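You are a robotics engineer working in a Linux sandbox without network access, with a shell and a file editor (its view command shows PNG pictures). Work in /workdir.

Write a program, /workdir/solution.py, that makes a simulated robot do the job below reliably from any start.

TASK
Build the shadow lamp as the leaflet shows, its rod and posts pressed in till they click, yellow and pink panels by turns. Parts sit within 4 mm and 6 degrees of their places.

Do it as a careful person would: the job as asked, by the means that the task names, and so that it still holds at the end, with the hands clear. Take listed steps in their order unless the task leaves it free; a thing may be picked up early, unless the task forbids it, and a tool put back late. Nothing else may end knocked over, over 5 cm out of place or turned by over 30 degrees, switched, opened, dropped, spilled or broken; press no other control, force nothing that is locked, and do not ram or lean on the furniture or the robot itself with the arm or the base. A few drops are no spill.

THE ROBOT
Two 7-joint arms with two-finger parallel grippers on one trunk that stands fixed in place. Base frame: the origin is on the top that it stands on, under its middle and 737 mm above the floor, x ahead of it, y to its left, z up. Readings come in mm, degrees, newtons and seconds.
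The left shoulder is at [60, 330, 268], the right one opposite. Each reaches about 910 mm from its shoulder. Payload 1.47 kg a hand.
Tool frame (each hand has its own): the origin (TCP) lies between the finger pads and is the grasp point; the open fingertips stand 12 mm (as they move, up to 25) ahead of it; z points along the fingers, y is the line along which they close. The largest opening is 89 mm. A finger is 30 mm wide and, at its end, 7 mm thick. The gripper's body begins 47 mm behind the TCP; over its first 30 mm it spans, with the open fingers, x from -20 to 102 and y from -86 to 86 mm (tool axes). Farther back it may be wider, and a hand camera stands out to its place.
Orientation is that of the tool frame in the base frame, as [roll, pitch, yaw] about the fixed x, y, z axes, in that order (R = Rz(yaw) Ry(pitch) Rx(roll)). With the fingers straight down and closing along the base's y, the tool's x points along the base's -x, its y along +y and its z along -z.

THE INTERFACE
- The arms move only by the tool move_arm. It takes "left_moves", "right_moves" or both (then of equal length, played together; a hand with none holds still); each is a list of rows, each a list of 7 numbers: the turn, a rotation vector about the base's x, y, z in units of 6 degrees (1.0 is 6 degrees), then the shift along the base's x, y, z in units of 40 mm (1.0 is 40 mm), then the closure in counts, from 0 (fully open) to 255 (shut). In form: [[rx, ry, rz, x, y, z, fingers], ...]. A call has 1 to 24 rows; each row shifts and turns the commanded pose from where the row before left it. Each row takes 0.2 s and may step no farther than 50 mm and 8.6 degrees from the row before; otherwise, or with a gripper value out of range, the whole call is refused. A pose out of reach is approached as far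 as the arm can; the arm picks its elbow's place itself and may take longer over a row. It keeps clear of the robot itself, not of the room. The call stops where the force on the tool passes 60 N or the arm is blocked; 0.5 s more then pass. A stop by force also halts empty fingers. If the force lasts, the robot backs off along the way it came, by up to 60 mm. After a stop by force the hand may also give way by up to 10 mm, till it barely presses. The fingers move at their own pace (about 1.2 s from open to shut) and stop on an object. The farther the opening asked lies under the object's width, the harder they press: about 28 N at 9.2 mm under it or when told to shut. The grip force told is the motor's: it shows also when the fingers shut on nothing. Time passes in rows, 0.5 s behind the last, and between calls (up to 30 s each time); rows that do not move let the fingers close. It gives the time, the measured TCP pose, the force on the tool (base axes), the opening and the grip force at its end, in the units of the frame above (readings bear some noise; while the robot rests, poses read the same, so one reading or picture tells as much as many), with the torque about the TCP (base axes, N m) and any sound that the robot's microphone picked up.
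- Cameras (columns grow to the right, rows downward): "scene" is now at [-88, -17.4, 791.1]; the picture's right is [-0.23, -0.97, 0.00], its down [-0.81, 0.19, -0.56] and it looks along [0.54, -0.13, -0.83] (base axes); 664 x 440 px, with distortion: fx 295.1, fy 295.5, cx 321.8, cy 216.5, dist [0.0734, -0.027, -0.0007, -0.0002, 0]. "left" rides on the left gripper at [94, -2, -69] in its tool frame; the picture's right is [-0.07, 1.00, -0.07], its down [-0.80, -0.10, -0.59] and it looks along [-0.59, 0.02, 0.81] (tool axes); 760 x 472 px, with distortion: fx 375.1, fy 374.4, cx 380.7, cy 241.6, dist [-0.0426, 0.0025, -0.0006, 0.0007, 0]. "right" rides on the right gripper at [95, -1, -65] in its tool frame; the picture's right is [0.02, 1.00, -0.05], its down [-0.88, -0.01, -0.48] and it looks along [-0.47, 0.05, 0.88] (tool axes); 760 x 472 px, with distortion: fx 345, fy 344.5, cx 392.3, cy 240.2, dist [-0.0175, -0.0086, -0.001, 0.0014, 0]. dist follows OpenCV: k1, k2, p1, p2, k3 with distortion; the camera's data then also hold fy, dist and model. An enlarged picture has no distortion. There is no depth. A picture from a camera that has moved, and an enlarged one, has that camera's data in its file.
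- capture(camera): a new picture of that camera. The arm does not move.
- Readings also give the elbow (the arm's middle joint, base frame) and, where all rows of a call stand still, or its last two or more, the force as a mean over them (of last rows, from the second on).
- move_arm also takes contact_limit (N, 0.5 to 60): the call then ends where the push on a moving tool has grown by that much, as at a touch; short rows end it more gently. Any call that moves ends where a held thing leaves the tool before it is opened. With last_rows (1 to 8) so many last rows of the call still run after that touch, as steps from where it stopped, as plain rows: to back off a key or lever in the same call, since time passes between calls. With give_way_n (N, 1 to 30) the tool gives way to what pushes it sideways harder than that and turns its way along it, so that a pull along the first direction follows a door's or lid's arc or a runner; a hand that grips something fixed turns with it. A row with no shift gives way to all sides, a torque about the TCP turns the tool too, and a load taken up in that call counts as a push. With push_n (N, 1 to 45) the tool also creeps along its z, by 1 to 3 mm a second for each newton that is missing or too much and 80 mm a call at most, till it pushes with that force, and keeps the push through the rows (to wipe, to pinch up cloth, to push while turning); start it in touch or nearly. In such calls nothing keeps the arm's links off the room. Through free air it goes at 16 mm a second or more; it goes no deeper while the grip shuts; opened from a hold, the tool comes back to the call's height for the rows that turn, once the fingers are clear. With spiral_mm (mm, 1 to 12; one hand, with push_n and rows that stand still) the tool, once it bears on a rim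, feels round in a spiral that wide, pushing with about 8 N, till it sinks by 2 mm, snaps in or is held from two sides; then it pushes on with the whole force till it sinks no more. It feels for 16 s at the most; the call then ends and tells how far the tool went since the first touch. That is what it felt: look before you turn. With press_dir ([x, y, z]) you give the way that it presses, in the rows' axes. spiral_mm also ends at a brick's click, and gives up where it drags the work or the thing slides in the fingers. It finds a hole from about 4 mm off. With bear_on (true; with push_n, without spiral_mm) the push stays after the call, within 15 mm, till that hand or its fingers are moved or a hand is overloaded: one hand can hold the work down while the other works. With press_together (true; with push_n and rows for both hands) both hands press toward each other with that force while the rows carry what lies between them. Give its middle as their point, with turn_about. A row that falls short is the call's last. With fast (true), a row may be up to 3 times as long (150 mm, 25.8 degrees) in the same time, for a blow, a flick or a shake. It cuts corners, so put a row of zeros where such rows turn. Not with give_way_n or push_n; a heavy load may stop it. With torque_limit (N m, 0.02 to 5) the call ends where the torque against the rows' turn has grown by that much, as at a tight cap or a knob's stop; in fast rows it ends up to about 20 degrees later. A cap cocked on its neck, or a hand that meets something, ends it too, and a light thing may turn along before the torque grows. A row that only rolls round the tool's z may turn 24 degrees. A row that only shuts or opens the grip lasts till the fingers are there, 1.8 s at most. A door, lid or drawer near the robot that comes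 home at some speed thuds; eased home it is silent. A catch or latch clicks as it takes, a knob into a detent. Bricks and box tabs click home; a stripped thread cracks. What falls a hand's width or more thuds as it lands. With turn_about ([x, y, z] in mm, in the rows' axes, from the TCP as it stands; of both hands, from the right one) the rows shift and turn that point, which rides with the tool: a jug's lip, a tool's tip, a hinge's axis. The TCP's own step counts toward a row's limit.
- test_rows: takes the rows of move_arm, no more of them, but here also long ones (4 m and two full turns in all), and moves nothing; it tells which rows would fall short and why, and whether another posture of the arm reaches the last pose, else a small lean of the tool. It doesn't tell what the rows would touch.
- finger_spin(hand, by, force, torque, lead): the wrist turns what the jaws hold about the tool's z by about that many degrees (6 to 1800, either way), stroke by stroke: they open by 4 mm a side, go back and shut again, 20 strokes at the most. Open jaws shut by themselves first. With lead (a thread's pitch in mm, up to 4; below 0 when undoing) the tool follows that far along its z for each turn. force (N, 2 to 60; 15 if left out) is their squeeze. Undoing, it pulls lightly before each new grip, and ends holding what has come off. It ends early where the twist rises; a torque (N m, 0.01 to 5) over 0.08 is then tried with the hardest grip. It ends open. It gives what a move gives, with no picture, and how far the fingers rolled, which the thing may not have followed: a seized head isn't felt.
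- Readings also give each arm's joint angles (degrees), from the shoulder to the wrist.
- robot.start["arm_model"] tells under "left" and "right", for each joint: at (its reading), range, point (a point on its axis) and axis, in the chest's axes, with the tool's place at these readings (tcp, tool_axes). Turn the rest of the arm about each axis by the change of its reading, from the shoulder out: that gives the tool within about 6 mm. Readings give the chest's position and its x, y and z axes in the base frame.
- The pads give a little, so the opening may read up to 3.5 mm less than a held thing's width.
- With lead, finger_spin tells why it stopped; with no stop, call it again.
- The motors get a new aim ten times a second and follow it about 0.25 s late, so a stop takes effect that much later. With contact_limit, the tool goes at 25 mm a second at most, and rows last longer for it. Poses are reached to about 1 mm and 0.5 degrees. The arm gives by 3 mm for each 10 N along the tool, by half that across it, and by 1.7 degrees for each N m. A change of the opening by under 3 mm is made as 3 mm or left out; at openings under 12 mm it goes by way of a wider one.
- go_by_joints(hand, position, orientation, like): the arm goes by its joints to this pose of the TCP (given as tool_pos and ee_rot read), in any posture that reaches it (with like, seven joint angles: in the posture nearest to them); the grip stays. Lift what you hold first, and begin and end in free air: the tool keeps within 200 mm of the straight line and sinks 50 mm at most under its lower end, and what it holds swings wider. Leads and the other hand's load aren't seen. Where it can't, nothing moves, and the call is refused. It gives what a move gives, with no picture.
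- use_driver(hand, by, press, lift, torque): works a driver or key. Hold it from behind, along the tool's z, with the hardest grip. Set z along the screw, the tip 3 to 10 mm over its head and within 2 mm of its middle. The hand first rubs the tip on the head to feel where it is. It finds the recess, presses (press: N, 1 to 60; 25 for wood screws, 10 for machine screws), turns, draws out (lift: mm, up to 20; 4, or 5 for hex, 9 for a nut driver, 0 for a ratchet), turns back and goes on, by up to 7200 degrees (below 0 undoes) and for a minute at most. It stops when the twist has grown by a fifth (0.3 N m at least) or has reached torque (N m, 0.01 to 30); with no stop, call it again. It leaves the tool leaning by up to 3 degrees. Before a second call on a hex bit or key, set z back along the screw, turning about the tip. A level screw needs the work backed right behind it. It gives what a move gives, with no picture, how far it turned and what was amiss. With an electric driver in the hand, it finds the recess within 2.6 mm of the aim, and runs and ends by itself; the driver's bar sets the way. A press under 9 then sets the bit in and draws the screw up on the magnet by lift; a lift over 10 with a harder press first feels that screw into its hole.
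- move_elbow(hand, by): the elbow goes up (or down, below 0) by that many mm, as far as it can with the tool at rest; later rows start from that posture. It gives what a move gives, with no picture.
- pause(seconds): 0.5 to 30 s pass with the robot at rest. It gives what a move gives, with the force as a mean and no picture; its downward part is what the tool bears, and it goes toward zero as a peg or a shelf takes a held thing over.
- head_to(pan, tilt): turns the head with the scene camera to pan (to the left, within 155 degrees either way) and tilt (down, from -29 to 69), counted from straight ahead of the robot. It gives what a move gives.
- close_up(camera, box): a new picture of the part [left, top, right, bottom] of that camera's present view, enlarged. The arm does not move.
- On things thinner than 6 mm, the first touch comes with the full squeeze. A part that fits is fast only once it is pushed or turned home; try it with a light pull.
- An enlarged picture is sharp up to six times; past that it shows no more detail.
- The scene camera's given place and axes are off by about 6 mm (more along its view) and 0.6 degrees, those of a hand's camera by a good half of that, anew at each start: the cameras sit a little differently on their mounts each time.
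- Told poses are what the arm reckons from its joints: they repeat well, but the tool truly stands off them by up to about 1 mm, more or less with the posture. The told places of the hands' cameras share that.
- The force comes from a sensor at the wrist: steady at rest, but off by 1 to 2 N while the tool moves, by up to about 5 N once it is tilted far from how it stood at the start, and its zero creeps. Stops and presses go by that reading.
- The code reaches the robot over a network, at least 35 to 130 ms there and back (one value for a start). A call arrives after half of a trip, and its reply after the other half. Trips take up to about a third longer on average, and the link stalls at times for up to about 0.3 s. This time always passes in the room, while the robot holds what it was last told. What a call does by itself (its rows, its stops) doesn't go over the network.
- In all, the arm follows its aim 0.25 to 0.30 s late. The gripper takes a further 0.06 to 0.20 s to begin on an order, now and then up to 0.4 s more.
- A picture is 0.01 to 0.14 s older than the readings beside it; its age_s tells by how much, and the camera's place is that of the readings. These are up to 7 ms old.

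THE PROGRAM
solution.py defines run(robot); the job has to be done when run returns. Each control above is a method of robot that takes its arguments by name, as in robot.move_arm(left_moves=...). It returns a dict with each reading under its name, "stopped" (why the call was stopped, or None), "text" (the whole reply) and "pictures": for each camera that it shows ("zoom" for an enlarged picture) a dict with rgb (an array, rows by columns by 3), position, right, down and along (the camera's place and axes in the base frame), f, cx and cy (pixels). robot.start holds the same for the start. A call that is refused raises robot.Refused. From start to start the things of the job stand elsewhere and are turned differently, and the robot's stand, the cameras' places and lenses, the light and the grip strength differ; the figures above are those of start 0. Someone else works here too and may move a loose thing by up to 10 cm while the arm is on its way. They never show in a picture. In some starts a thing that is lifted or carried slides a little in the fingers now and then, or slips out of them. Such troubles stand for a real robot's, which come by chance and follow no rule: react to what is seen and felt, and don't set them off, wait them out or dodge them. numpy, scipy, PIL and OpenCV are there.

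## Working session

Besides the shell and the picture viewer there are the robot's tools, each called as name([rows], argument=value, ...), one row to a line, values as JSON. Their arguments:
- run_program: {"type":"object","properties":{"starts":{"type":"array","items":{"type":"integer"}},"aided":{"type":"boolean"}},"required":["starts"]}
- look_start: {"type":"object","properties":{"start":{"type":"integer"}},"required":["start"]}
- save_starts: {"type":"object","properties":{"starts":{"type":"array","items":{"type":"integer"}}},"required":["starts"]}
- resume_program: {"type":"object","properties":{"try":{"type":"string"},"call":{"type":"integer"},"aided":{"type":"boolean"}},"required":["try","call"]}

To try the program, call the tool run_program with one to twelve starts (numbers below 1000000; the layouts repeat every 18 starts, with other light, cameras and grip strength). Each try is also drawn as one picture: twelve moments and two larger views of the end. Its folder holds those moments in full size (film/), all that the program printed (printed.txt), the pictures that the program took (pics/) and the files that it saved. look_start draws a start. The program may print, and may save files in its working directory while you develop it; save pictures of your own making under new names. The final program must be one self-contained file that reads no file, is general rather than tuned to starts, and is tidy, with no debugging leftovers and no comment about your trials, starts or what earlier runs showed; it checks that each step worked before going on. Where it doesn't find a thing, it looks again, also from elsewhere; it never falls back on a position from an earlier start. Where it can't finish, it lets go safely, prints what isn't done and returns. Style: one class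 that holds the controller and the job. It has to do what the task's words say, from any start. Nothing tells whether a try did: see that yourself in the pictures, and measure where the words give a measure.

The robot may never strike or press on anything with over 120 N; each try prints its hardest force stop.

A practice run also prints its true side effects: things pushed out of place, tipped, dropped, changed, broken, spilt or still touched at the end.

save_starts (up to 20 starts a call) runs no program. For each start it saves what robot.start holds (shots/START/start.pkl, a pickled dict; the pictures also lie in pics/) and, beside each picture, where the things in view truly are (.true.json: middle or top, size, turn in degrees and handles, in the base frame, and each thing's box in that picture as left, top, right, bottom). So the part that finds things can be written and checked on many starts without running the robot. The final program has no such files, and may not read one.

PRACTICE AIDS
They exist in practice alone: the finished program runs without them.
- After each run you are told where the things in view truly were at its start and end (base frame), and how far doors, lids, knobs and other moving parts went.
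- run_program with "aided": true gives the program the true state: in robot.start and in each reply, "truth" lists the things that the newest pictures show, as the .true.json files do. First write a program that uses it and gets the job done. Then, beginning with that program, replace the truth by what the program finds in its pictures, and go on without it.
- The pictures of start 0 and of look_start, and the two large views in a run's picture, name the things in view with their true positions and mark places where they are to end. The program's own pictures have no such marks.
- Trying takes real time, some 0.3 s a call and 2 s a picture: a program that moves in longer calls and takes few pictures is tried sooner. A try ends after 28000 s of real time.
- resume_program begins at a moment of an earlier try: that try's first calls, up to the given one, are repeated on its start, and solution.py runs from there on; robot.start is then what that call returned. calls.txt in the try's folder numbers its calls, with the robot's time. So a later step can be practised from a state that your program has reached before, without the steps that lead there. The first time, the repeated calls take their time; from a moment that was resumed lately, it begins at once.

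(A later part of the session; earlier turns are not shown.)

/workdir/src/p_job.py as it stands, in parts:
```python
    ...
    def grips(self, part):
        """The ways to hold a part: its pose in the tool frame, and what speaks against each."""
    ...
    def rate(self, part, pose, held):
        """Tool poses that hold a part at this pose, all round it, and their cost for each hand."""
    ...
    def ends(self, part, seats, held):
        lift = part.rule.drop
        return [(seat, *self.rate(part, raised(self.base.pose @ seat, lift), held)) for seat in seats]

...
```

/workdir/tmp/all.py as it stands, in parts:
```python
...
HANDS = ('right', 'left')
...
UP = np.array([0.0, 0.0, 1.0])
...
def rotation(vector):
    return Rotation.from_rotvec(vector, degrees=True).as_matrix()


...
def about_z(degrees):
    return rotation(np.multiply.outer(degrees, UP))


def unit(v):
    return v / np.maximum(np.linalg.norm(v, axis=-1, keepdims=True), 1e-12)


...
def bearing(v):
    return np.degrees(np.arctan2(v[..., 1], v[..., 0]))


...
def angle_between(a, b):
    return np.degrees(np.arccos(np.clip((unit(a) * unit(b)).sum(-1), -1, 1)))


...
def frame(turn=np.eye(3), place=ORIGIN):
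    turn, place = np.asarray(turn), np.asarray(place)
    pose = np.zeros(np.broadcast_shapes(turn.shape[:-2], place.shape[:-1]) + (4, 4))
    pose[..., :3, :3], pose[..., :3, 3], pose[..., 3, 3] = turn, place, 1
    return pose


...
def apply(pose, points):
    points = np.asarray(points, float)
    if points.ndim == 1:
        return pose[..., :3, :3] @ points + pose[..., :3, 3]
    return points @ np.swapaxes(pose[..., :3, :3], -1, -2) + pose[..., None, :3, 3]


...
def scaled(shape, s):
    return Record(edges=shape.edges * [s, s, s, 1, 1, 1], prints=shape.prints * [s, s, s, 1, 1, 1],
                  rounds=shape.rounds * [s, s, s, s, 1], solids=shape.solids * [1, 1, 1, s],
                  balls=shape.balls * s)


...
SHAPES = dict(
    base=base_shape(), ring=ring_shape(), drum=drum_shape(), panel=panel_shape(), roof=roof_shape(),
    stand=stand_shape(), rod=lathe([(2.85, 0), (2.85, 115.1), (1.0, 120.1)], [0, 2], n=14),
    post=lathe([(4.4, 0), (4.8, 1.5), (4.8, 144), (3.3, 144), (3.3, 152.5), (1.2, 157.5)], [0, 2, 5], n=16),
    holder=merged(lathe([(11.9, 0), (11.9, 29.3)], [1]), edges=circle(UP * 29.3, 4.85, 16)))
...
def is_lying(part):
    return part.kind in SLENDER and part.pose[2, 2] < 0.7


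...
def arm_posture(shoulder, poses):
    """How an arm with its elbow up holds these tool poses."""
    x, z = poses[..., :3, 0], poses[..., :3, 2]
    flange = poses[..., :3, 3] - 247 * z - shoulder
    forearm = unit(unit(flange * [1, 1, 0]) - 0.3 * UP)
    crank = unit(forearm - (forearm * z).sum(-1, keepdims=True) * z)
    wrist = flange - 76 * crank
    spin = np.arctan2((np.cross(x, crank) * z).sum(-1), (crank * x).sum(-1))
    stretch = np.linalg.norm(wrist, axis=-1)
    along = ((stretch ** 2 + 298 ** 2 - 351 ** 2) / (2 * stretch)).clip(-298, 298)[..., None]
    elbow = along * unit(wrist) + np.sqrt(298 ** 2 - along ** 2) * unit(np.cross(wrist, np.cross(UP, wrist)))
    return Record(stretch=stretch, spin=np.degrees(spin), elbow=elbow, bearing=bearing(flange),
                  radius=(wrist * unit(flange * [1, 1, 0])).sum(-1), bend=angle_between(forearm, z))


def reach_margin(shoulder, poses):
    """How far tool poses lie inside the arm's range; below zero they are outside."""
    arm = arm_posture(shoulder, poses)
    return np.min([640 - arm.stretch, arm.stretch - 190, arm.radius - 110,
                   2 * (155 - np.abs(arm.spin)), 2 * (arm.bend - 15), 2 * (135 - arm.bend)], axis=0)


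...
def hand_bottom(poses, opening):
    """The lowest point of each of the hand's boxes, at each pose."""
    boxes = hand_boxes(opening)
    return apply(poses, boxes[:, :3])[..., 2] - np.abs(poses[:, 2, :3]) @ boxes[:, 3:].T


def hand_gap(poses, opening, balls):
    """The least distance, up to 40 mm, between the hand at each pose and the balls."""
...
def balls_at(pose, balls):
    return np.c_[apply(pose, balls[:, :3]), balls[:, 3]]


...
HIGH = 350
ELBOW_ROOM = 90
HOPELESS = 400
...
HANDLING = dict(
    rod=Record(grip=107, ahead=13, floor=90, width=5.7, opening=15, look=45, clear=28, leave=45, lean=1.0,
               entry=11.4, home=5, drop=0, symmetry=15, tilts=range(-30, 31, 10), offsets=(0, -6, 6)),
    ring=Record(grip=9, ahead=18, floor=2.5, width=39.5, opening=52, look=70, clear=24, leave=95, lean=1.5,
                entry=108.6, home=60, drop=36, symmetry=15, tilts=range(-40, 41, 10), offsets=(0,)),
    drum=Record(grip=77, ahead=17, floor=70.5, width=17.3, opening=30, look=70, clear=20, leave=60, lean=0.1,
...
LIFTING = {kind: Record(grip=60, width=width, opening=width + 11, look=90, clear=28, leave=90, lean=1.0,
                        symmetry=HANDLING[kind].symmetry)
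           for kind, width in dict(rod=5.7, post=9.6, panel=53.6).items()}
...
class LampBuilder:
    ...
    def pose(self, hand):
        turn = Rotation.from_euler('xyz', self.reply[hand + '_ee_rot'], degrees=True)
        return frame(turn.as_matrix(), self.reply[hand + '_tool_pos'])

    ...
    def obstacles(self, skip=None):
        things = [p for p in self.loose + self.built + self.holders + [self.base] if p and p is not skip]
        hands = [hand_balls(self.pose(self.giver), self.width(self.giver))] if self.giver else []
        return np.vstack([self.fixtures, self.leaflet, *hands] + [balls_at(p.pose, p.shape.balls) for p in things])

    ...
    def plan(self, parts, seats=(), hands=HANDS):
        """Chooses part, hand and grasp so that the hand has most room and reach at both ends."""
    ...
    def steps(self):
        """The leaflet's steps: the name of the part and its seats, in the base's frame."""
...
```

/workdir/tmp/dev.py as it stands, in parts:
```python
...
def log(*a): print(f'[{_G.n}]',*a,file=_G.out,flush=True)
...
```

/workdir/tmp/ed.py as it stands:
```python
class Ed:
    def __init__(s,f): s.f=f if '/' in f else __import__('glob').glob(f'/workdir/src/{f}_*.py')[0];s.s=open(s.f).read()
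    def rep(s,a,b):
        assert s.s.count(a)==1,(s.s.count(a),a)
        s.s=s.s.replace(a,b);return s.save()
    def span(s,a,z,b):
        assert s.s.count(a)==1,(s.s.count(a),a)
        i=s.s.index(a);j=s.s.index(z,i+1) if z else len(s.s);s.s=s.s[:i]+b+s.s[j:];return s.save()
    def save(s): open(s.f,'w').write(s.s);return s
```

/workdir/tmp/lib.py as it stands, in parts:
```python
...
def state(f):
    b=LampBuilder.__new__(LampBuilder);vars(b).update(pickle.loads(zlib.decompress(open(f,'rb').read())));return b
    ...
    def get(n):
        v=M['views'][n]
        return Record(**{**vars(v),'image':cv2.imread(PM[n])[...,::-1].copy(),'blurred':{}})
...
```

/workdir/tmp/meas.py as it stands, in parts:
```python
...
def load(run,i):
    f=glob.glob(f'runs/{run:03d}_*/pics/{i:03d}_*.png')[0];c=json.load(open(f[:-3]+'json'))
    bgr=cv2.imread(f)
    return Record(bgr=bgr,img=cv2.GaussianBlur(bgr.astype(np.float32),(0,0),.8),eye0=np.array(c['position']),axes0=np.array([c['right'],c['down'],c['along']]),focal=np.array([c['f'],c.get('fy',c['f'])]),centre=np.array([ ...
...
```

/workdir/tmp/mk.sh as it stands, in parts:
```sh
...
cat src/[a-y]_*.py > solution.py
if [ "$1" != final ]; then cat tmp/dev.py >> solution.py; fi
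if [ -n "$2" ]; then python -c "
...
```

```bash
cd /workdir && cat src/p_*.py
```

```text
    # ------------------------------------------------------------ choosing a grip

    def grips(self, part):
        """The ways to hold a part: its pose in the tool frame, and what speaks against each."""
        rule = part.rule
        for tilt, offset in zip(*combinations(rule.tilts, rule.offsets)):
            turn = tool_turn(0, tilt)
            tool = frame(turn, [offset, 0, rule.grip * self.size] - turn @ UP * rule.ahead)
            lowest = apply(tool, [[-15, 0, FINGERTIP], [15, 0, FINGERTIP]])[:, 2].min()
            yield inverse(raised(tool, max(0, rule.floor * self.size - lowest))), 0.2 * abs(tilt) + 0.3 * abs(offset)

    def side_grips(self, part):
        """The same for a part that lies: the fingertips' foremost corners reach just past its axis."""
        heights = np.arange(HANDLING[part.kind].floor * self.size - 26, 18, -13)
        for side, tilt, height in zip(*combinations((-1, 1), (0, -18, 18, -34, 34), heights)):
            turn = tool_turn(90, 90 * side + tilt)
            corner = [-13 * np.sign(tilt), 0, FINGERTIP - drawn_back(part.rule.width * self.size)]
            tool = frame(turn, [0, 1.5 * side, height] - turn @ corner + UP * turn[2, 0] * corner[0])
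            yield inverse(tool), 1.5 * abs(tilt) + 0.2 * abs(height - heights[1])

    def rate(self, part, pose, held):
        """Tool poses that hold a part at this pose, all round it, and their cost for each hand."""
        rule = part.rule
        tools = pose @ frame(about_z(np.arange(0, 360, rule.symmetry))) @ inverse(held)
        balls = self.obstacles(skip=part)
        balls = balls[(np.linalg.norm(balls[:, :2] - pose[:2, 3], axis=1) < 330)
                      & (balls[:, 2] > tools[:, 2, 3].min() - 60)]
        bottom = hand_bottom(tools, rule.opening)
        floor = min(self.board[2, 3], apply(pose, part.shape.edges[:, :3])[:, 2].min())
        gap = np.minimum(hand_gap(raised(tools, 3.5 * by_its_sides(part)), rule.opening, balls),
                         bottom[:, 8:].min(1) - self.board[2, 3] - 30)
        cost = (0.25 * (14 - gap).clip(0) ** 2 + 0.1 * (25 - gap).clip(0) + 300 * (2 - gap).clip(0)
                + 60 * (floor - 1 - bottom.min(1)).clip(0) + 40 * by_its_sides(part) * np.abs(tools[:, 2, 1]))
        if len(balls):
            for height in (0, 0.5 * rule.grip):
                sight = ball_chain([92, 0, -66], apply(held, UP * height), 0, 20)[:16]
                cost += 0.2 * (12 - load_gap(tools, sight, balls)).clip(0, 15)
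        costs = {}
        for hand, shoulder in self.shoulder.items():
            margin = np.minimum.reduce([reach_margin(shoulder, raised(tools, z)) + z / 8 for z in (0, 160)])
            arm = arm_posture(shoulder, tools)
            room = cKDTree(self.leaflet[:, :3]).query(shoulder + np.multiply.outer([0.75, 0.9], arm.elbow))[0].min(0)
            costs[hand] = (cost + 0.1 * (40 - margin).clip(0) + 20 * (-margin).clip(0) + 0.02 * np.abs(arm.spin)
                           + 3 * (ELBOW_ROOM - room).clip(0))
        for hand, tool in self.failures:
            costs[hand] += 25 * np.exp(-(((tools - tool) / [0.6, 0.6, 0.6, 40]) ** 2).sum((1, 2)))
        return tools, costs

    def ends(self, part, seats, held):
        lift = part.rule.drop
        return [(seat, *self.rate(part, raised(self.base.pose @ seat, lift), held)) for seat in seats]

    def plan(self, parts, seats=(), hands=HANDS):
        """Chooses part, hand and grasp so that the hand has most room and reach at both ends."""
        choice, lying = Record(cost=np.inf), by_its_sides(parts[0])
        for held, bias in sorted((self.side_grips if lying else self.grips)(parts[0]), key=lambda grip: grip[1]):
            if bias > choice.cost:
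                break
            ends = [] if lying else self.ends(parts[0], seats, held)
            for part in parts:
                picks, first = self.rate(part, part.pose, held)
                for hand in hands:
                    spin = arm_posture(self.shoulder[hand], picks).spin[:, None]
                    onward = [(second[hand] + 0.02 * np.abs(spin - arm_posture(self.shoulder[hand], places).spin)).min(1)
                              for _, places, second in ends]
                    cost = first[hand] + np.min(onward or [0], axis=0) + bias + 2 * (hand != self.busy)
                    if cost.min() < choice.cost:
                        choice = Record(cost=cost.min(), part=part, hand=hand,
                                        grasp=inverse(part.pose) @ picks[cost.argmin()])
        return choice

    def plan_clearing(self, parts, seats):
        """Chooses how to take away a loose part that keeps the hands from the wanted ones."""
        everything = self.loose
        self.loose = sorted(everything, key=lambda other: -min(
            np.linalg.norm(middle_of(other) - middle_of(part)) for part in parts))
        while (wanted := self.plan(parts, seats)).cost > HOPELESS and self.loose:
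            self.loose.pop()
        self.loose, tool = everything, (wanted.part.pose @ wanted.grasp)[None]
        blockers = [other for other in everything if other is not wanted.part
                    and hand_gap(tool, wanted.part.rule.opening, balls_at(other.pose, other.shape.balls)) < 3]
        self.require(wanted.cost < HOPELESS and blockers, 'no hand can get at it')
        return wanted.part, min((self.plan([other]) for other in blockers), key=lambda choice: choice.cost)

    def choose_seat(self, hand, part, seats):
        """Chooses the held part's seat and how far it is turned in it."""
        options, shoulder = [], self.shoulder[hand]
        for seat, tools, costs in self.ends(part, seats, part.held):
            turning = arm_posture(shoulder, tools).spin - arm_posture(shoulder, self.pose(hand)).spin
            cost = costs[hand] + 0.02 * np.abs(turning)
            options.append((cost.min(), seat, cost.argmin() * part.rule.symmetry))
        _, part.seat, part.turned = min(options, key=lambda option: option[0])

    # ------------------------------------------------------------ picking up

    def settle(self, hand, goal, point=ORIGIN, tolerance=0.35):
        """Moves to a pose, then nudges until the point that rides with the tool is where it should be."""
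        self.require(self.move(hand, goal, step=12, rest=1), 'the hand met something')
        for _ in range(4):
            error = apply(goal, point) - apply(self.pose(hand), point)
            if np.linalg.norm(error * [1, 1, 0.3]) < tolerance:
                break
            self.send(hand, [[0, 0, 0, *error], np.zeros(6)])

    def sight_part(self, hand, part):
        """Measures a loose part from close above and, if the other hand has it, from there too."""
        corners = apply(part.pose, part.shape.edges[:, :3])
        views, leeway = [self.look(hand, corners)], [part.rule.lean] * 2 + [1, 2.5, 2.5, 0.5]
        if self.giver:
            views, leeway = views + [self.look(self.giver, slack=0.7)], [3, 3, 3, 2.5, 2.5, 2.5]
        found = refit(part.shape, part.pose, views, leeway, self.others(part) + self.holders)
        self.require(found.support > 0.4, 'it is not where it was')
        part.pose = found.pose

    def pick(self, choice):
        """Comes down on a part and shuts the fingers on it."""
        self.require(choice.cost < HOPELESS, 'no hand can get at it')
        hand, part, rule = choice.hand, choice.part, choice.part.rule

        def short_by(distance):
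            tool = part.pose @ choice.grasp
            return shifted(tool, distance * (-tool[:3, 2] if by_its_sides(part) else part.pose[:3, 2]))

        self.attempt, above = (hand, short_by(0)), short_by(rule.look)
        if rule == HANDLING['panel']:
            beside = above @ frame(place=[[0, -55, 0], [0, 55, 0]])
            above = beside[np.minimum(reach_margin(self.shoulder[hand], beside) + 20,
                                      hand_gap(beside, rule.opening, self.obstacles())).argmax()]
        self.grip(hand, rule.opening)
        self.travel(hand, within_reach(self.shoulder[hand], above))
        self.sight_part(hand, part)
        self.check_reach(hand, short_by(rule.look - 8), short_by(0))
        self.move(hand, short_by(rule.look - 8))
        self.settle(hand, short_by(rule.clear), UP * 15, 0.7)
        if not by_its_sides(part):
            self.require(self.move(hand, short_by(2), step=5, contact_limit=4), 'the fingers met something')
            self.settle(hand, short_by(0), UP * 15, 0.5)
        elif not self.move(hand, short_by(-6), step=1.6, contact_limit=3):
            self.require(apply(inverse(short_by(3)), self.pose(hand)[:3, 3])[2] > 0, 'the fingers met something')
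            room = 0.8 + drawn_back(rule.opening) - drawn_back(rule.width * self.size)
            self.move(hand, raised(self.pose(hand), room), rest=1)
        part.taken = self.pose(hand)
        self.grip(hand, 0)
        self.require(self.holds(hand, part), 'the fingers missed it')
        part.held = gripped(part, inverse(part.taken) @ part.pose)
        self.load, self.loose = part, [other for other in self.loose if other is not part]

    def holds(self, hand, part):
        return abs(self.width(hand) + 0.5 - part.rule.width * self.size) < 2 + by_its_sides(part)

    def lift(self, hand):
        self.require(self.move(hand, raised(self.pose(hand), 12), step=6), 'it slipped out')

    def hold_out(self, giver, taker, part):
        """Holds a part upright from the side, above the work and within the other hand's reach."""
        x, y, z, yaw = combinations(range(300, 601, 50), range(-200, 201, 50), (190, 250), range(0, 360, 15))
        feet = np.c_[x, y, z + self.board[2, 3]]
        tools = frame(about_z(yaw), feet) @ inverse(part.held)
        merit = (np.minimum(reach_margin(self.shoulder[giver], tools),
                            reach_margin(self.shoulder[taker], frame(tool_turn(0), feet + UP * 290))).clip(None, 50)
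                 - 0.5 * np.abs(arm_posture(self.shoulder[giver], tools).bend - 85) - 0.1 * z
                 + 0.15 * np.linalg.norm(feet[:, :2] - self.base.pose[:2, 3], axis=1).clip(None, 180))
        good = np.argsort(-merit)[:150]
        merit = merit[good] + 3 * hand_gap(tools[good], part.rule.opening, self.obstacles())
        self.travel(giver, tools[good[merit.argmax()]])
        pads = self.pose(giver) @ frame(place=UP * 20)
        view = self.look(giver)
        found = best(refit(part.shape, pads @ twist([0, tilt, 0, slide, 0, -20]) @ part.held, [view],
                           [2, 3, 0.5, 3, 0.5, 1], (), pads) for tilt in (0, -6, 6) for slide in (0, -6, 6))
        self.require(found.support > 0.35, 'it has shifted in the fingers')
        part.pose = found.pose

    def hand_over(self, giver, part, seats):
        """Passes a part that is held by its sides to the other hand, which takes it by its top."""
        taker = HANDS[giver == HANDS[0]]
        self.lift(giver)
        self.hold_out(giver, taker, part)
        self.giver, self.busy, self.load = giver, None, None
        try:
            choice = self.plan([Record(**{**vars(part), 'rule': HANDLING[part.kind]})], seats, [taker])
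            self.travel(taker, within_reach(self.shoulder[taker], raised(part.pose @ choice.grasp, 150)))
            self.pick(choice)
        finally:
            self.giver = None
            if not self.load:
                self.grip(taker, 30)
                self.move(taker, *self.leg(taker, self.pose(taker), raised(self.pose(taker), 120)))
                self.park(taker)
                self.busy, self.load = giver, part
        self.grip(giver, part.rule.opening)
        self.move(giver, self.pose(giver) @ frame(place=UP * -140))
        self.park(giver)
        self.busy = taker

    def set_down(self, hand, part, away_from):
        """Puts the held part on a free spot of the board, standing or lying as it was picked up."""
        pose, balls, options = part.taken @ part.held, self.obstacles(), []
        if not by_its_sides(part):
            pose = frame(about_z(bearing(pose[:3, 0])))
        sunk = (part.shape.edges[:, :3] @ pose[2, :3]).min()
        for x, y, yaw in zip(*combinations(range(-300, 301, 40), range(-120, 121, 40), (0, 90))):
            spot = frame(about_z(yaw) @ pose[:3, :3], apply(self.board, [x, y, -sunk]))
            room = load_gap(spot[None], part.shape.balls, balls)[0]
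            if room > 8 and (np.abs(apply(inverse(self.board) @ spot, part.shape.edges[:, :3])[:, :2]) < BOARD - 10).all():
                tools, costs = self.rate(part, spot, part.held)
                nearness = np.clip([220, 170] - np.linalg.norm(
                    (spot[:3, 3] - [away_from, self.base.pose[:3, 3]])[:, :2], axis=1), 0, None)
                options.append((costs[hand].min() - room + nearness @ [1, 0.4], tools[costs[hand].argmin()]))
        self.require(options, 'there is no room to put it down')
        tool = min(options, key=lambda option: option[0])[1]
        self.travel(hand, raised(tool, 35))
        self.settle(hand, raised(tool, 28), part.held[:3, 3])
        self.move(hand, raised(tool, -5), step=1, contact_limit=2.5)
        part.pose = tool @ part.held
        self.loose.append(part)
        self.let_go(hand)

    # ------------------------------------------------------------ putting in

    def tool_for(self, part, offset=ORIGIN):
        """The tool's pose that brings the held part to its seat plus the offset."""
        return self.base.pose @ part.seat @ frame(about_z(part.turned), offset) @ inverse(part.held)

    def height_over_seat(self, hand, part):
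        return (self.pose(hand) @ part.held - self.base.pose @ part.seat)[2, 3]

    def fit_lamp(self, views, leeway, part):
        """Fits the base with the rod and posts that are fast in it."""
        fast = [placed(other.shape, other.seat) for other in self.built if other.kind in STICKS]
        others = self.loose + [other for other in self.built if other.kind not in STICKS] + [part]
        return refit(merged(self.base.shape, *fast), self.base.pose, views, leeway, others)

    def views_from_head(self, part):
        """The head's picture of the lamp, brought in line with the lamp's pose; none if the arm hides it."""
        view = self.look('scene', apply(self.base.pose, UP * 100), 125, slack=0.7)
        seen = self.fit_lamp([view], [0.3, 0.3, 0.3, 2, 2, 2], part)
        view.pose = self.base.pose @ inverse(seen.pose) @ view.pose
        return [view] if seen.support > 0.3 and seen.count > 60 else []

    def sight_seat(self, hand, part):
        """Measures the base and, in the same pictures, the part in the fingers, which may have slid."""
        tool, seat = self.pose(hand), self.base.pose @ part.seat
        part.pose = tool @ part.held
        views = [self.look(hand), self.look(hand, tool[:3, 3], 36),
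                 self.look(hand, apply(seat, UP * 20), 45) if part.kind in SLENDER
                 else self.look(hand, self.base.pose[:3, 3], 100)]
        found = self.fit_lamp(views[::2], [0.003, 0.003, 1, 2, 2, 0.3], part)
        self.require(found.support > 0.45, 'the base is not where it was')
        self.set_base(found.pose)
        found = fit_in_hand(part.shape, tool, part.held, views + self.views_from_head(part), self.others(None))
        self.require(found.support > 0.35, 'it has shifted in the fingers')
        part.pose, part.held = found.pose, inverse(tool) @ found.pose

    def lower(self, hand, part, aside):
        """Lowers the held part from its seat's rim; if it jams just inside, rocks it to and fro."""
        rule = part.rule
        depth = rule.drop or -1.5
        self.move(hand, self.tool_for(part, aside + UP * depth), step=3, contact_limit=4)
        for way in (1, -1, -1, 1):
            height = self.height_over_seat(hand, part)
            if not rule.home < height < rule.entry * self.size - 0.3:
                break
            self.send(hand, [[0, 0, 0, 0, 0, -1.5]] + [[0, 0, 0.25 * way, 0, 0, -0.3]] * 6, contact_limit=8)
            self.move(hand, raised(self.pose(hand), depth - self.height_over_seat(hand, part)), step=3,
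                      contact_limit=4)

    def insert(self, hand, part):
        """Lowers the held part into its seat; where it meets the rim, looks anew and tries round about."""
        rule = part.rule
        entry = UP * rule.entry * self.size
        hover = entry + [0, -10.5 * (part.kind == 'panel'), 22]
        self.attempt, self.clicked = (hand, self.tool_for(part)), False
        self.lift(hand)
        self.travel(hand, self.tool_for(part, hover))
        for aside in [ORIGIN, ORIGIN] + [polar(1.2, a) for a in (180, 0, 90, 270)]:
            self.sight_seat(hand, part)
            self.check_reach(hand, self.tool_for(part, UP * rule.drop))
            self.move(hand, self.tool_for(part, hover - UP * 6), self.tool_for(part, aside + entry + UP * 16))
            if self.move(hand, self.tool_for(part, aside + entry + UP * 3), step=5, contact_limit=4):
                self.settle(hand, self.tool_for(part, aside + entry + UP * 2.5), part.held[:3, 3])
                self.lower(hand, part, aside)
            self.require(self.holds(hand, part), 'it slipped out')
            height = self.height_over_seat(hand, part)
            if height < rule.home:
                return
            self.move(hand, raised(self.pose(hand), hover[2] + 4 - height), step=12, rest=1)
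            self.move(hand, self.tool_for(part, hover + UP * 4), rest=1)
        self.require(False, 'it does not go in')

    def press(self, hand, limit, depth):
        """Pushes straight down in small steps until the part clicks or the force is reached."""
        start, idle, gone = self.pose(hand), self.force(hand), np.zeros(3)
        for _ in range(30):
            load, moved = self.force(hand) - idle, (self.pose(hand) - start)[:3, 3]
            if self.clicked or load[2] > limit or moved[2] < -depth:
                break
            step = np.append(0.15 * load[:2] - moved[:2], -2.0)
            gone += step
            if not self.send(hand, [[0, 0, 0, *step]]):
                return
        if gone.any():
            self.send(hand, [[0, 0, 0, *-gone / 4]] * 4)

    def press_on_tip(self, hand, part):
        """Presses a rod or post that stands in its socket home with the shut fingertips."""
        tip = apply(part.pose, UP * part.shape.edges[:, 2].max())
        turn = tool_turn(bearing(self.pose(hand)[:3, 0]))
        goal = frame(turn, tip + UP * (FINGERTIP + 3))
        self.grip(hand, 0)
        self.move(hand, raised(goal, 8))
        self.settle(hand, goal, UP * FINGERTIP, 0.5)
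        self.press(hand, 48, 16)
        self.move(hand, raised(goal, 20))

    def place(self, hand, part, seats):
        part.pose = self.pose(hand) @ part.held
        part.seat = self.seat_of(part, seats)
        if part.seat is None:
            self.choose_seat(hand, part, seats)
            self.insert(hand, part)
        if part.kind in STICKS:
            self.press(hand, 6, 3)
        self.let_go(hand)
        part.pose = self.base.pose @ part.seat
        views = [self.look(hand, apply(part.pose, part.shape.edges[:, :3])), *self.views_from_head(part)]
        self.require(self.sits(part, views) or self.clicked, 'it does not sit in its place')
        if part.kind in STICKS and not self.clicked:
            self.press_on_tip(hand, part)
            self.require(self.clicked, 'it did not click')
        self.mark_built(part)

    def seat_of(self, part, seats):
        return next((seat for seat in seats if self.in_seat(part, seat)), None)

    def mark_built(self, part):
        self.loose, self.clicked = [other for other in self.loose if other is not part], False
        self.built.append(part)
        self.set_base(self.base.pose)

    def let_go(self, hand):
        rule, self.load = self.load.rule, None
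        self.grip(hand, rule.opening)
        self.move(hand, *self.leg(hand, self.pose(hand), raised(self.pose(hand), rule.leave)))

    # ------------------------------------------------------------ the job

    def survey(self, views=()):
        """Looks over the board, each time from somewhat other places."""
        spots = [0] if self.load or not self.steps_left() else [-230, 230] if views else [-230, 0, 230]
        aside = polar(min(60, 20 * self.surveys), 140 * self.surveys, 70)
        zones = [apply(self.board, aside + [x, 0, 0]) for x in spots]
        zones.sort(key=lambda zone: self.nearer_hand(zone) != self.busy)
        self.surveys += 1
        self.find_parts(list(views) + [view for zone in zones for view in self.views_of(zone)])

    def steps(self):
        """The leaflet's steps: the name of the part and its seats, in the base's frame."""
        def seats(height, radius=0.0, angles=(-90,)):
            return [frame(about_z(a + 90), self.size * polar(radius, a, height)) for a in angles]
        return [('rod', seats(11.8)), ('ring', seats(23.3)), ('drum', seats(61)),
                ('post', seats(11.8, 75, range(0, 360, 60))),
                ('yellow panel', seats(11.8, 64.95, range(30, 360, 120))),
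                ('pink panel', seats(11.8, 64.95, range(90, 360, 120))), ('roof', seats(155.8))]

    def vacant(self, seats):
        return [seat for seat in seats if not any(np.allclose(seat, part.seat) for part in self.built)]

    def steps_left(self):
        return [(name, self.vacant(seats)) for name, seats in self.steps() if self.vacant(seats)]

    def build_one(self, name, seats):
        if self.load and self.load.name != name:
            return self.set_down(self.busy, self.load, self.load.taken[:3, 3])
        if not self.load:
            parts = [part for part in self.loose if part.name == name]
            self.require(parts, 'it was not found')
            for part in parts:
                part.seat = self.seat_of(part, seats)
                if part.seat is not None and part.kind not in STICKS:
                    return self.mark_built(part)
            parts = ([part for part in parts if part.seat is not None]
                     or [part for part in parts if not is_lying(part)] or parts)
            choice = self.plan(parts, seats)
            if choice.cost > HOPELESS:
                wanted, choice = self.plan_clearing(parts, seats)
                self.pick(choice)
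                self.lift(choice.hand)
                return self.set_down(choice.hand, choice.part, middle_of(wanted))
            self.pick(choice)
        if by_its_sides(self.load):
            self.hand_over(self.busy, self.load, seats)
        self.place(self.busy, self.load, seats)

    def recover(self):
        """After a mishap: frees the hand, unless it still has its part, and looks over the board again."""
        hand = self.busy or HANDS[0]
        self.send(hand, np.zeros((3, 6)))
        self.feet = []
        if self.load and not self.holds(hand, self.load):
            self.feet, self.load = [(self.pose(hand) @ self.load.held)[:3, 3]], None
        if not self.load and self.closure[hand] == 255:
            self.grip(hand, self.width(hand) + 14)
        self.survey()

    def assemble(self):
        """Takes the steps in their order, recovering from mishaps, and checks the whole lamp at the end."""
        effort, in_doubt, trouble = np.zeros(17), False, 'it does not stay in its place'
        while in_doubt or self.steps_left():
            done, self.attempt = len(self.built), None
            effort[done] += 1 if in_doubt else 0.25
            self.require(effort[done] < 6.5, trouble)
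            try:
                if in_doubt:
                    self.recover()
                    in_doubt = False
                else:
                    self.build_one(*self.steps_left()[0])
                    in_doubt = not self.steps_left()
            except (RuntimeError, OutOfReach) as error:
                trouble, in_doubt = str(error), in_doubt or not isinstance(error, OutOfReach)
                self.failures += [self.attempt] if self.attempt else []

    def run(self):
        for hand in HANDS:
            self.park(hand)
        self.survey(self.find_workplace())
        self.assemble()
        self.park(self.busy)


def run(robot):
    LampBuilder(robot).run()
```

```bash
cd /workdir && cat tmp/lib.py && cat tmp/t13.py && ls runs | tail -30 && tail -30 runs/020_start7/log.txt | cut -c1-200
```

```text
import glob,json,pickle,time,sys,os
os.environ['OPENBLAS_NUM_THREADS']='1'
_s=''.join(open(f).read() for f in sorted(glob.glob('/workdir/src/[a-y]_*.py')));open('/workdir/tmp/all.py','w').write(_s);exec(compile(_s,'/workdir/tmp/all.py','exec'))
np.set_printoptions(suppress=True,precision=2,linewidth=170)
def draw(view,items,k=1,others=()):
    im=cv2.resize(view.image[...,::-1].copy(),None,fx=2,fy=2)
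    for shape,pose,*c in items:
        P=apply(pose,outline(shape,apply(inverse(pose),view.pose[:3,3]))[:,:3]);P=P[in_sight(view,P,others)]
        for x in project(view,P): cv2.circle(im,(int((x[0]*2+.5)*16),int((x[1]*2+.5)*16)),20,c[0] if c else (255,255,0),-1,cv2.LINE_AA,4)
    return cv2.resize(im,(int(760*k),int(472*k)),interpolation=cv2.INTER_AREA)
def sheet(ims,cols=2,out='tmp/a.png'):
    ims=list(ims)
    while len(ims)%cols: ims.append(ims[0]*0)
    cv2.imwrite(out,np.vstack([np.hstack(ims[i:i+cols]) for i in range(0,len(ims),cols)]))
def truth(start): return json.load(open(f'shots/{start%18}/pics/000_scene.true.json'))['things']
def data(st):
    return pickle.load(open(sorted(glob.glob(f'runs/*_start{st}/log.pkl'))[-1],'rb'))
def offline(st):
    L=data(st);b=LampBuilder(Record(start=pickle.load(open(f'shots/{st%18}/start.pkl','rb'))))
    b.size=L['size'];b.board=L['board'];b.shapes={k:scaled(s,b.size) for k,s in SHAPES.items()};b.base=Record(kind='base',shape=b.shapes['base'],pose=L['base'])
    return b,L['V']
def scene(f):
    L=pickle.load(open(f,'rb'));st=int(f.split('_start')[1].split('/')[0]);b=LampBuilder(Record(start=pickle.load(open(f'shots/{st%18}/start.pkl','rb'))))
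    b.size=L['size'];b.board=L['board'];b.shapes={k:scaled(s,b.size) for k,s in SHAPES.items()};b.base=Record(kind='base',shape=b.shapes['base'],pose=L['base'])
    b.built=[Record(kind=k,name=k,rule=HANDLING[k],seat=s,shape=b.shapes[k],pose=L['base']@s) for k,s in L.get('built',[])]
    T={}
    for v in L['V']:
        v.slack=.5
        for t in getattr(v,'truth',[]): T[(t['name'],tuple(t['centre']))]=t
    return b,L['V'],list(T.values())
import zlib
def state(f):
    b=LampBuilder.__new__(LampBuilder);vars(b).update(pickle.loads(zlib.decompress(open(f,'rb').read())));return b
def loadviews(run):
    sys.path.insert(0,'/workdir/tmp');from pics import picmap
    PM=picmap(run);M=pickle.load(open(run+'/marks.pkl','rb'))
    def get(n):
        v=M['views'][n]
        return Record(**{**vars(v),'image':cv2.imread(PM[n])[...,::-1].copy(),'blurred':{}})
    return M,get
exec(open('/workdir/tmp/lib.py').read())
for s,c,a in ((4,(220,239,126),87),(6,(238,238,131),45),(9,(219,229,131),50),(11,(227,216,127),87),(14,(201,197,129),51),(8,(201,222,132),49),(16,(212,231,129),45)):
    b=state(sorted(glob.glob(f'runs/018_start{s}/state*.pkl'))[0]);print(s,apply(inverse(b.board),c),round(a-bearing(b.board[:3,0])))
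b=state('runs/020_start7/state676.pkl');c=b.plan([p for p in b.loose if is_lying(p)]);sh=b.shoulder['left'];a=arm_posture(sh,c.part.pose@c.grasp)
print(cKDTree(b.leaflet[:,:3]).query(sh+np.multiply.outer([.5,.6,.75,.9],a.elbow))[0],angle_between(a.elbow,UP)-10)
b,V,T=scene('runs/019_start7/log.pkl')
import re
for f in glob.glob('shots/*/pics/*.true.json'):
    for t in json.load(open(f))['things']:
        if 'leaf' in t['name']: print(f,t)
V=sorted(V,key=lambda v:-in_picture(v,project(v,apply(b.board,[[x,276,z] for x in(-200,0,200) for z in (250,150)]))).sum())[:2]
sh=merged(edges=np.vstack([segment([-205,276,250],[205,276,250],30)]+[segment([x,185,-12],[x,276,250],20) for x in(-205,205)]))
cam=state('runs/020_start7/state676.pkl').camera['scene'];cam.image=cv2.resize(cv2.imread('runs/019_start7/film/11_830s.png')[...,::-1],(664,440))
sheet([draw(v,[(sh,b.board)],.7) for v in V+[cam]],3)
014_start2
014_start3
015_start1
015_start4
015_start7
016_start0
016_start4
017_start11
017_start5
017_start8
017_start9
018_start11
018_start12
018_start13
018_start14
018_start16
018_start17
018_start4
018_start5
018_start6
018_start7
018_start8
018_start9
019_start12
019_start16
019_start17
019_start5
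019_start7
019_start8
020_start7
[678]   at [728.8 171.  140.7] err [ 0.1 -0.   0.  -0.2  0.6  1.2] J [ 10  48   5  62  -2  67 -34] w 64.8
[679]   fit sight_part panel sup 0.79 n 154 strain 1.4 d [-0.2 -0.4 -0.1 -0.9  0.5 -1.5] est-true [ 0.2  0.7 -0.4] tilt 104.4/105
[686]   ev stopped in row 3 (left hand): the arm was blocked (upper arm on something outside); the commanded pose is now  | None
[686] Traceback (most recent call last):
  File "solution.py", line 1819, in run
    b.assemble();b.park(b.busy)
    ~~~~~~~~~~^^
  File "solution.py", line 1677, in assemble
    self.build_one(*self.steps_left()[0])
    ~~~~~~~~~~~~~~^^^^^^^^^^^^^^^^^^^^^^^
  File "solution.py", line 1779, in build_one
    def build_one(s,*a): s.dump();return super().build_one(*a)
                                         ~~~~~~~~~~~~~~~~~^^^^
  File "solution.py", line 1651, in build_one
    self.hand_over(self.busy, self.load, seats)
    ~~~~~~~~~~~~~~^^^^^^^^^^^^^^^^^^^^^^^^^^^^^
  File "solution.py", line 1436, in hand_over
    self.lift(giver)
    ~~~~~~~~~^^^^^^^
  File "solution.py", line 1412, in lift
    self.require(self.move(hand, raised(self.pose(hand), 12), step=6), 'it slipped out')
                 ~~~~~~~~~^^^^^^^^^^^^^^^^^^^^^^^^^^^^^^^^^^^^^^^^^^^
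  File "solution.py", line 981, in move
    return self.send(hand, steps_along(path + path[-1:] * rest), **limits)
           ~~~~~~~~~^^^^^^^^^^^^^^^^^^^^^^^^^^^^^^^^^^^^^^^^^^^^^^^^^^^^^^
  File "solution.py", line 1805, in send
    rel=(inverse(s.base.pose@p.seat)@s.pose(hand)@p.held)[:3,3] if p and hasattr(p,'seat') else s.pose(hand)[:3,3]
                 ~~~~~~~~~~~^~~~~~~
ValueError: matmul: Input operand 1 does not have enough dimensions (has 0, gufunc core with signature (n?,k),(k,m?)->(n?,m?) requires 1)
```

```bash
cd /workdir && python - <<'E'
exec(open('tmp/ed.py').read())
Ed('tmp/dev.py').rep("if p and hasattr(p,'seat') else","if p and getattr(p,'seat',None) is not None else")
E
cat > tmp/t17.py <<'E'
exec(open('/workdir/tmp/lib.py').read())
def pts(sh,arm,side):
    lean=angle_between(arm.elbow,UP)*np.sign((arm.elbow*about_z(arm.bearing)[...,0]).sum(-1))-10
    R=about_z(arm.bearing)@rotation(np.multiply.outer(lean,[0,1.,0]))
    return sh+np.einsum('nij,kj->kni',R,np.array([[0,side*85,t] for t in (100,140,180)] if side else [[20,0,220],[45,0,270]]))
for r in sorted(glob.glob('runs/01[2-9]_start*')):
    try:
        b=state(sorted(glob.glob(r+'/state*.pkl'))[0]);H=pickle.load(open(r+'/marks.pkl','rb'))['hist']
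    except Exception as e: continue
    if not len(getattr(b,'leaflet',[])): continue
    out=[]
    for hand in HANDS:
        T=np.array([h[3] for h in H if h[2]==hand]);N=[h[0] for h in H if h[2]==hand]
        if not len(T): continue
        a=arm_posture(b.shoulder[hand],T)
        for side in(-1,0,1):
            d=cKDTree(b.leaflet[:,:3]).query(pts(b.shoulder[hand],a,side))[0].min(0);out.append(f'{hand[0]}{side}:{d.min():.0f}@{N[d.argmin()]}' if d.min()<130 else '')
    print(r[5:],*out,'CONTACT' if 'upper arm' in open(r+'/log.txt').read() else '')
b=state('runs/020_start7/state676.pkl');c=b.plan([p for p in b.loose if is_lying(p)]);sh=b.shoulder['left'];a=arm_posture(sh,(c.part.pose@c.grasp)[None])
for side in(-1,0,1): print(cKDTree(b.leaflet[:,:3]).query(pts(sh,a,side))[0].ravel())
E
python tmp/t17.py
```

```text
014_start0       
014_start1    l-1:128@659   
014_start2       
014_start3       
015_start1       
015_start4      l1:121@42 
015_start7       
016_start0       
016_start4    l-1:120@60   
017_start11      l1:104@214 
017_start5      l1:109@227 
017_start8    l-1:110@131  l1:122@193 
017_start9    l-1:115@255  l1:116@199 
018_start11    l-1:95@113 l0:114@113 l1:90@113 
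018_start12    l-1:105@470  l1:105@178 
018_start13       
018_start14    l-1:127@497  l1:113@251 
018_start16       
018_start17       
018_start4    l-1:70@112 l0:115@112 l1:87@113 
018_start5    l-1:115@594 l0:125@634 l1:77@638 
018_start6    l-1:75@128 l0:93@128 l1:104@128 CONTACT
018_start7       
018_start8       
018_start9    l-1:117@476  l1:114@313 
019_start12    l-1:99@494  l1:105@222 
019_start16    l-1:111@627  l1:121@432 
019_start17       
019_start5    l-1:109@629  l1:96@385 
019_start7    l-1:82@611 l0:129@611 l1:111@392 
019_start8    l-1:96@507  l1:123@262 
[ 71.53  81.23 102.88]
[109.83 125.09]
[152.77 140.07 135.67]
```

```bash
cd /workdir && python - <<'E'
exec(open('tmp/ed.py').read())
d=Ed('d')
d.span("    stretch = np.linalg.norm(wrist, axis=-1)\n","def reach_margin",'''    return Record(stretch=np.linalg.norm(wrist, axis=-1), spin=np.degrees(spin), bearing=bearing(flange),
                  radius=(wrist * unit(flange * [1, 1, 0])).sum(-1), height=wrist[..., 2],
                  bend=angle_between(forearm, z))


def upper_arm(shoulder, poses):
    """Points within the upper arm, which bulges to its right, as it stands for each tool pose."""
    arm = arm_posture(shoulder, poses)
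    cosine = (arm.stretch ** 2 + 298 ** 2 - 351 ** 2) / (2 * 298 * arm.stretch)
    lean = np.degrees(np.arctan2(arm.radius, arm.height) - np.arccos(cosine.clip(-1, 1))) - 10
    link = frame(about_z(arm.bearing) @ rotation(np.multiply.outer(lean, [0, 1.0, 0])), shoulder)
    return apply(link, [[0, -85, 100], [0, -85, 140], [0, -85, 180], [20, 0, 220], [45, 0, 270]])


''')
d.rep("ELBOW_ROOM = 90","ARM_ROOM = 105")
p=Ed('p')
p.span("            arm = arm_posture(shoulder, tools)\n","        for hand, tool in self.failures",'''            room = cKDTree(self.leaflet[:, :3]).query(upper_arm(shoulder, tools))[0].min(1)
            costs[hand] = (cost + 0.1 * (40 - margin).clip(0) + 20 * (-margin).clip(0)
                           + 0.02 * np.abs(arm_posture(shoulder, tools).spin) + 0.1 * (ARM_ROOM - room).clip(0) ** 2)
''')
E
cat > tmp/t18.py <<'E'
exec(open('/workdir/tmp/lib.py').read())
def fix(b):
    for k,x in dict(giver=None,feet=[],surveys=1).items(): vars(b).setdefault(k,x)
    b.shapes={k:scaled(x,b.size) for k,x in SHAPES.items()}
    for p in b.loose+b.built+b.holders+[b.base]: p.shape=b.shapes[p.kind];p.rule=(LIFTING if is_lying(p) else HANDLING).get(p.kind)
    return b
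def show(b,c):
    a=(c.part.pose@c.grasp);sh=b.shoulder[c.hand]
    print(c.part.name,c.hand,f'cost {c.cost:.0f} tilt {90-angle_between(a[:3,0],UP):.0f} yaw {bearing(a[:3,0]):.0f} gap {hand_gap(a[None],c.part.rule.opening,b.obstacles(c.part))[0]:.1f} reach {reach_margin(sh,a):.0f} room',cKDTree(b.leaflet[:,:3]).query(upper_arm(sh,a[None]))[0].ravel())
if __name__=='__main__':
  for s in (4,6,11):
    b=fix(state(sorted(glob.glob(f'runs/018_start{s}/state*.pkl'),key=lambda f:int(f.split('state')[1][:-4]))[1]))
    show(b,b.plan([p for p in b.loose if p.name=='ring'],dict(b.steps())['ring']))
  b=fix(state('runs/020_start7/state676.pkl'));show(b,b.plan([p for p in b.loose if is_lying(p)]))
E
python tmp/t18.py; grep -n -A8 'PLAN ring' runs/018_start6/log.txt | cut -c1-190 | head -24
```

```text
15:[120] PLAN ring [741.7  90.2   4.3] left tilt 18 spin 41 gap 13.7 reach 20 0s t=179 real=232
16-[124]   at [740.   79.8 104.3] err [ 0.1  0.1 -0.1  0.1  0.4 -1.1] J [ 34  57 -13  56 -16  62  38] w 51.1
17-[125]   fit sight_part ring sup 0.83 n 83 strain 1.5 d [-0.4  0.7  0.3 -1.7  0.   1. ] est-true [-0.4  1.3 -0.9] tilt 21.9/23
18-[130]   ev stopped in row 5 (left hand): the arm was blocked (upper arm on something outside); the commanded pose is now  | None
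19-[130]     pick [738.   81.1  62.5] F [-0.7 -0.1  0.1] w 51.1 STOP
20-[130] FAIL the fingers met something
21-[133]   at [ 306.5 -153.8  383.6] err [-0.  -0.1  0.  -1.   0.6  2.3] J [ 56  22  10  63  -3 101   5] w 51.1
22-[137]   at [ 211.7 -102.6  383.6] err [-0.  -0.  -0.2 -0.6 -0.2  0.9] J [  69   -4    4   97   -5   86 -107] w 51.1
23-[141]   at [303.4 -46.  383.6] err [-0.1  0.4  0.  -0.1 -0.2  0.3] J [ 47  -7   8 100   5  86 114] w 51.1
--
34:[172] PLAN ring [742.1  90.    4.3] right tilt 24 spin 9 gap 14.6 reach 21 0s t=258 real=326
35-[177]   at [740.9  77.4 103.4] err [ 0.2  0.1 -0.1  0.6  1.  -1.1] J [ 27  59   2  58  27  39 -12] w 52.1
36-[178]   fit sight_part ring sup 0.84 n 84 strain 1.3 d [ 0.4  0.7  0.1 -1.8 -0.2  0.8] est-true [-0.2  0.7 -1.1] tilt 21.7/23
37-[185]   seat spin 15 gap 15.9 reach 57
38-[186]   at [424.2  69.6 192.5] err [ 0.1 -0.2  0.  -0.1  0.2  0.5] J [ 40   1   8 134  15  15 -22] w 38.4
39-[189]   fit hand ring sup 0.80 n 183 strain 1.7 d [ 0.4 -0.3  0.   0.2  0.1 -0.2] est-true [ 0.5  0.2 -0.9] tilt 0.5/1
40-[189]   fit sight_seat base sup 0.75 n 902 strain 0.5 d [ 0.  -0.  -0.  -0.7 -0.4  0.1] 
41-[199]     lower [-0.6 -0.2 35.7] F [-0.2  0.4  0.4] w 38.4 
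42-[202]   fit sight_built ring sup 0.83 n 74 strain 1.6 d [-1.2 -0.  -0.   0.1  0.7  0.6] est-true [ 1.1  0.7 -0. ] tilt 1.3/0Traceback (most recent call last):
  File "<stdin>", line 18, in <module>
  File "<string>", line 4, in rep
AssertionError: (0, 'ELBOW_ROOM = 90')
Traceback (most recent call last):
  File "/workdir/tmp/t18.py", line 13, in <module>
    show(b,b.plan([p for p in b.loose if p.name=='ring'],dict(b.steps())['ring']))
           ~~~~~~^^^^^^^^^^^^^^^^^^^^^^^^^^^^^^^^^^^^^^^^^^^^^^^^^^^^^^^^^^^^^^^^
  File "/workdir/tmp/all.py", line 1326, in plan
    ends = [] if lying else self.ends(parts[0], seats, held)
                            ~~~~~~~~~^^^^^^^^^^^^^^^^^^^^^^^
  File "/workdir/tmp/all.py", line 1318, in ends
    return [(seat, *self.rate(part, raised(self.base.pose @ seat, lift), held)) for seat in seats]
                    ~~~~~~~~~^^^^^^^^^^^^^^^^^^^^^^^^^^^^^^^^^^^^^^^^^^^^^^^^^
  File "/workdir/tmp/all.py", line 1309, in rate
    room = cKDTree(self.leaflet[:, :3]).query(shoulder + np.multiply.outer([0.75, 0.9], arm.elbow))[0].min(0)
                                                                                        ^^^^^^^^^
AttributeError: 'types.SimpleNamespace' object has no attribute 'elbow'
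```

```bash
cd /workdir && python - <<'E'
exec(open('tmp/ed.py').read())
Ed('m').rep("ELBOW_ROOM = 90","ARM_ROOM = 105")
p=Ed('p')
p.span("            arm = arm_posture(shoulder, tools)\n","        for hand, tool in self.failures",'''            room = cKDTree(self.leaflet[:, :3]).query(upper_arm(shoulder, tools))[0].min(1)
            costs[hand] = (cost + 0.1 * (40 - margin).clip(0) + 20 * (-margin).clip(0)
                           + 0.02 * np.abs(arm_posture(shoulder, tools).spin) + 0.1 * (ARM_ROOM - room).clip(0) ** 2)
''')
E
python tmp/t18.py
```

```text
ring left cost 36 tilt -10 yaw -19 gap 10.6 reach 66 room [ 92.65 102.79 125.49 141.87 176.26]
ring right cost 76 tilt 14 yaw -13 gap 1.9 reach 2 room [424.4  423.19 425.64 347.61 352.72]
ring left cost 22 tilt -20 yaw -51 gap 25.1 reach 41 room [ 99.75  97.06 109.96 120.05 151.3 ]
yellow panel left cost 95 tilt 3 yaw -48 gap 16.1 reach 55 room [ 80.37  93.44 116.52 128.64 144.3 ]
```

```bash
cd /workdir && cat > tmp/t19.py <<'E'
__name__='x';exec(open('/workdir/tmp/t18.py').read())
for f in sorted(glob.glob(f'runs/018_start6/state*.pkl'),key=lambda f:int(f.split('state')[1][:-4]))[1:4]:
    b=fix(state(f));P=[p for p in b.loose if p.name=='ring']
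    if not P: continue
    print(f,P[0].pose[:3,2],P[0].pose[:3,3],b.board[2,3],len(b.failures));b.failures=[]
    for h in HANDS: show(b,b.plan(P,dict(b.steps())['ring'],[h]))
E
python tmp/t19.py
```

```text
runs/018_start6/state120.pkl [ 0.23 -0.29  0.93] [741.68  90.21   4.32] 8.22491464080354 0
ring right cost 76 tilt 14 yaw -13 gap 1.9 reach 2 room [424.4  423.19 425.64 347.61 352.72]
ring left cost 134 tilt 14 yaw -13 gap 1.9 reach 34 room [ 81.4   79.66  94.73  99.66 121.59]
runs/018_start6/state172.pkl [ 0.22 -0.28  0.93] [742.07  89.97   4.31] 8.22491464080354 1
ring right cost 50 tilt 15 yaw -9 gap 2.7 reach 6 room [426.11 425.53 428.37 350.94 356.87]
ring left cost 111 tilt 15 yaw -9 gap 2.7 reach 34 room [ 81.56  79.39  94.41  99.4  121.69]
```

```bash
cd /workdir && cat >> tmp/t19.py <<'E'
p=P[0] if P else None
b=fix(state('runs/018_start6/state120.pkl'));p=[p for p in b.loose if p.name=='ring'][0]
for held,bias in b.grips(p):
    T,c=b.rate(p,p.pose,held);i=c['right'].argmin();e=b.ends(p,dict(b.steps())['ring'],held)[0]
    print(round(bias),f'{c["right"][i]:.0f} end {e[2]["right"].min():.0f} tilt {90-angle_between(T[i,:3,0],UP):.0f} yaw {bearing(T[i,:3,0]):.0f}',hand_gap(T[i:i+1],52,b.obstacles(p)),hand_bottom(T[i:i+1],52).min(),reach_margin(b.shoulder['right'],T[i]),[o.name for o in b.loose+b.holders if hand_gap(T[i:i+1],52,balls_at(o.pose,o.shape.balls))<10],hand_gap(T[i:i+1],52,b.leaflet))
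E
python tmp/t19.py | tail -9; grep -n "def grips" -A12 bak/src_018/p_job.py | head -14; grep -n "ring=Record" -A2 bak/src_018/m_control.py
```

```text
8 1970 end 2 tilt -20 yaw 152 [-4.17] 4.053018003151973 -1.113486386171644 ['ring', 'yellow panel', 'pink panel'] [40.]
6 1948 end 2 tilt -14 yaw 167 [-4.17] 1.6653169894870103 1.7712414213227703 ['ring', 'yellow panel'] [40.]
4 498 end 8 tilt -8 yaw -177 [1.82] -0.7052364096271617 -19.713285796159255 ['drum', 'ring', 'yellow panel'] [40.]
2 1244 end 26 tilt 1 yaw -173 [13.42] -1.102926585672357 -59.90216014602777 ['ring'] [40.]
0 2118 end 143 tilt 19 yaw 96 [4.21] -2.62314284176864 -103.80370912570652 ['ring', 'pink panel'] [40.]
2 1241 end 26 tilt -1 yaw 7 [24.31] -1.102926585672357 -59.90216014602777 ['ring'] [40.]
4 429 end 9 tilt 8 yaw 3 [20.56] -0.7052364096271617 -19.423682276532304 ['ring'] [40.]
6 64 end 4 tilt 14 yaw -13 [1.93] 1.6653169894870103 1.7712414213227703 ['ring', 'yellow panel'] [40.]
8 1939 end 5 tilt 23 yaw -16 [-4.17] 1.0010824979947373 26.85895573649566 ['ring', 'yellow panel', 'pink panel'] [40.]
3:    def grips(self, part):
4-        """The ways to hold a part: its pose in the tool frame, and what speaks against each."""
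5-        rule = HANDLING[part.kind]
6-        for tilt, offset in zip(*combinations(rule.tilts, rule.offsets)):
7-            turn = tool_turn(0, tilt)
8-            tool = frame(turn, [offset, 0, rule.grip * self.size] - turn @ UP * rule.ahead)
9-            lowest = apply(tool, [[-15, 0, FINGERTIP], [15, 0, FINGERTIP]])[:, 2].min()
10-            yield inverse(raised(tool, max(0, rule.floor * self.size - lowest))), 0.2 * abs(tilt) + 0.3 * abs(offset)
11-
12-    def rate(self, part, pose, held):
13-        """Tool poses that hold a part at this pose, all round it, and their cost for each hand."""
14-        rule = HANDLING[part.kind]
15-        tools = pose @ frame(about_z(np.arange(0, 360, rule.symmetry))) @ inverse(held)
14:    ring=Record(grip=9, ahead=18, floor=2.5, width=39.5, opening=52, look=70, clear=24, leave=95, lean=1.5,
15-                entry=108.6, home=60, drop=36, symmetry=15, tilts=range(-40, 41, 10), offsets=(0,)),
16-    drum=Record(grip=77, ahead=17, floor=70.5, width=17.3, opening=30, look=70, clear=20, leave=60, lean=0.1,
```

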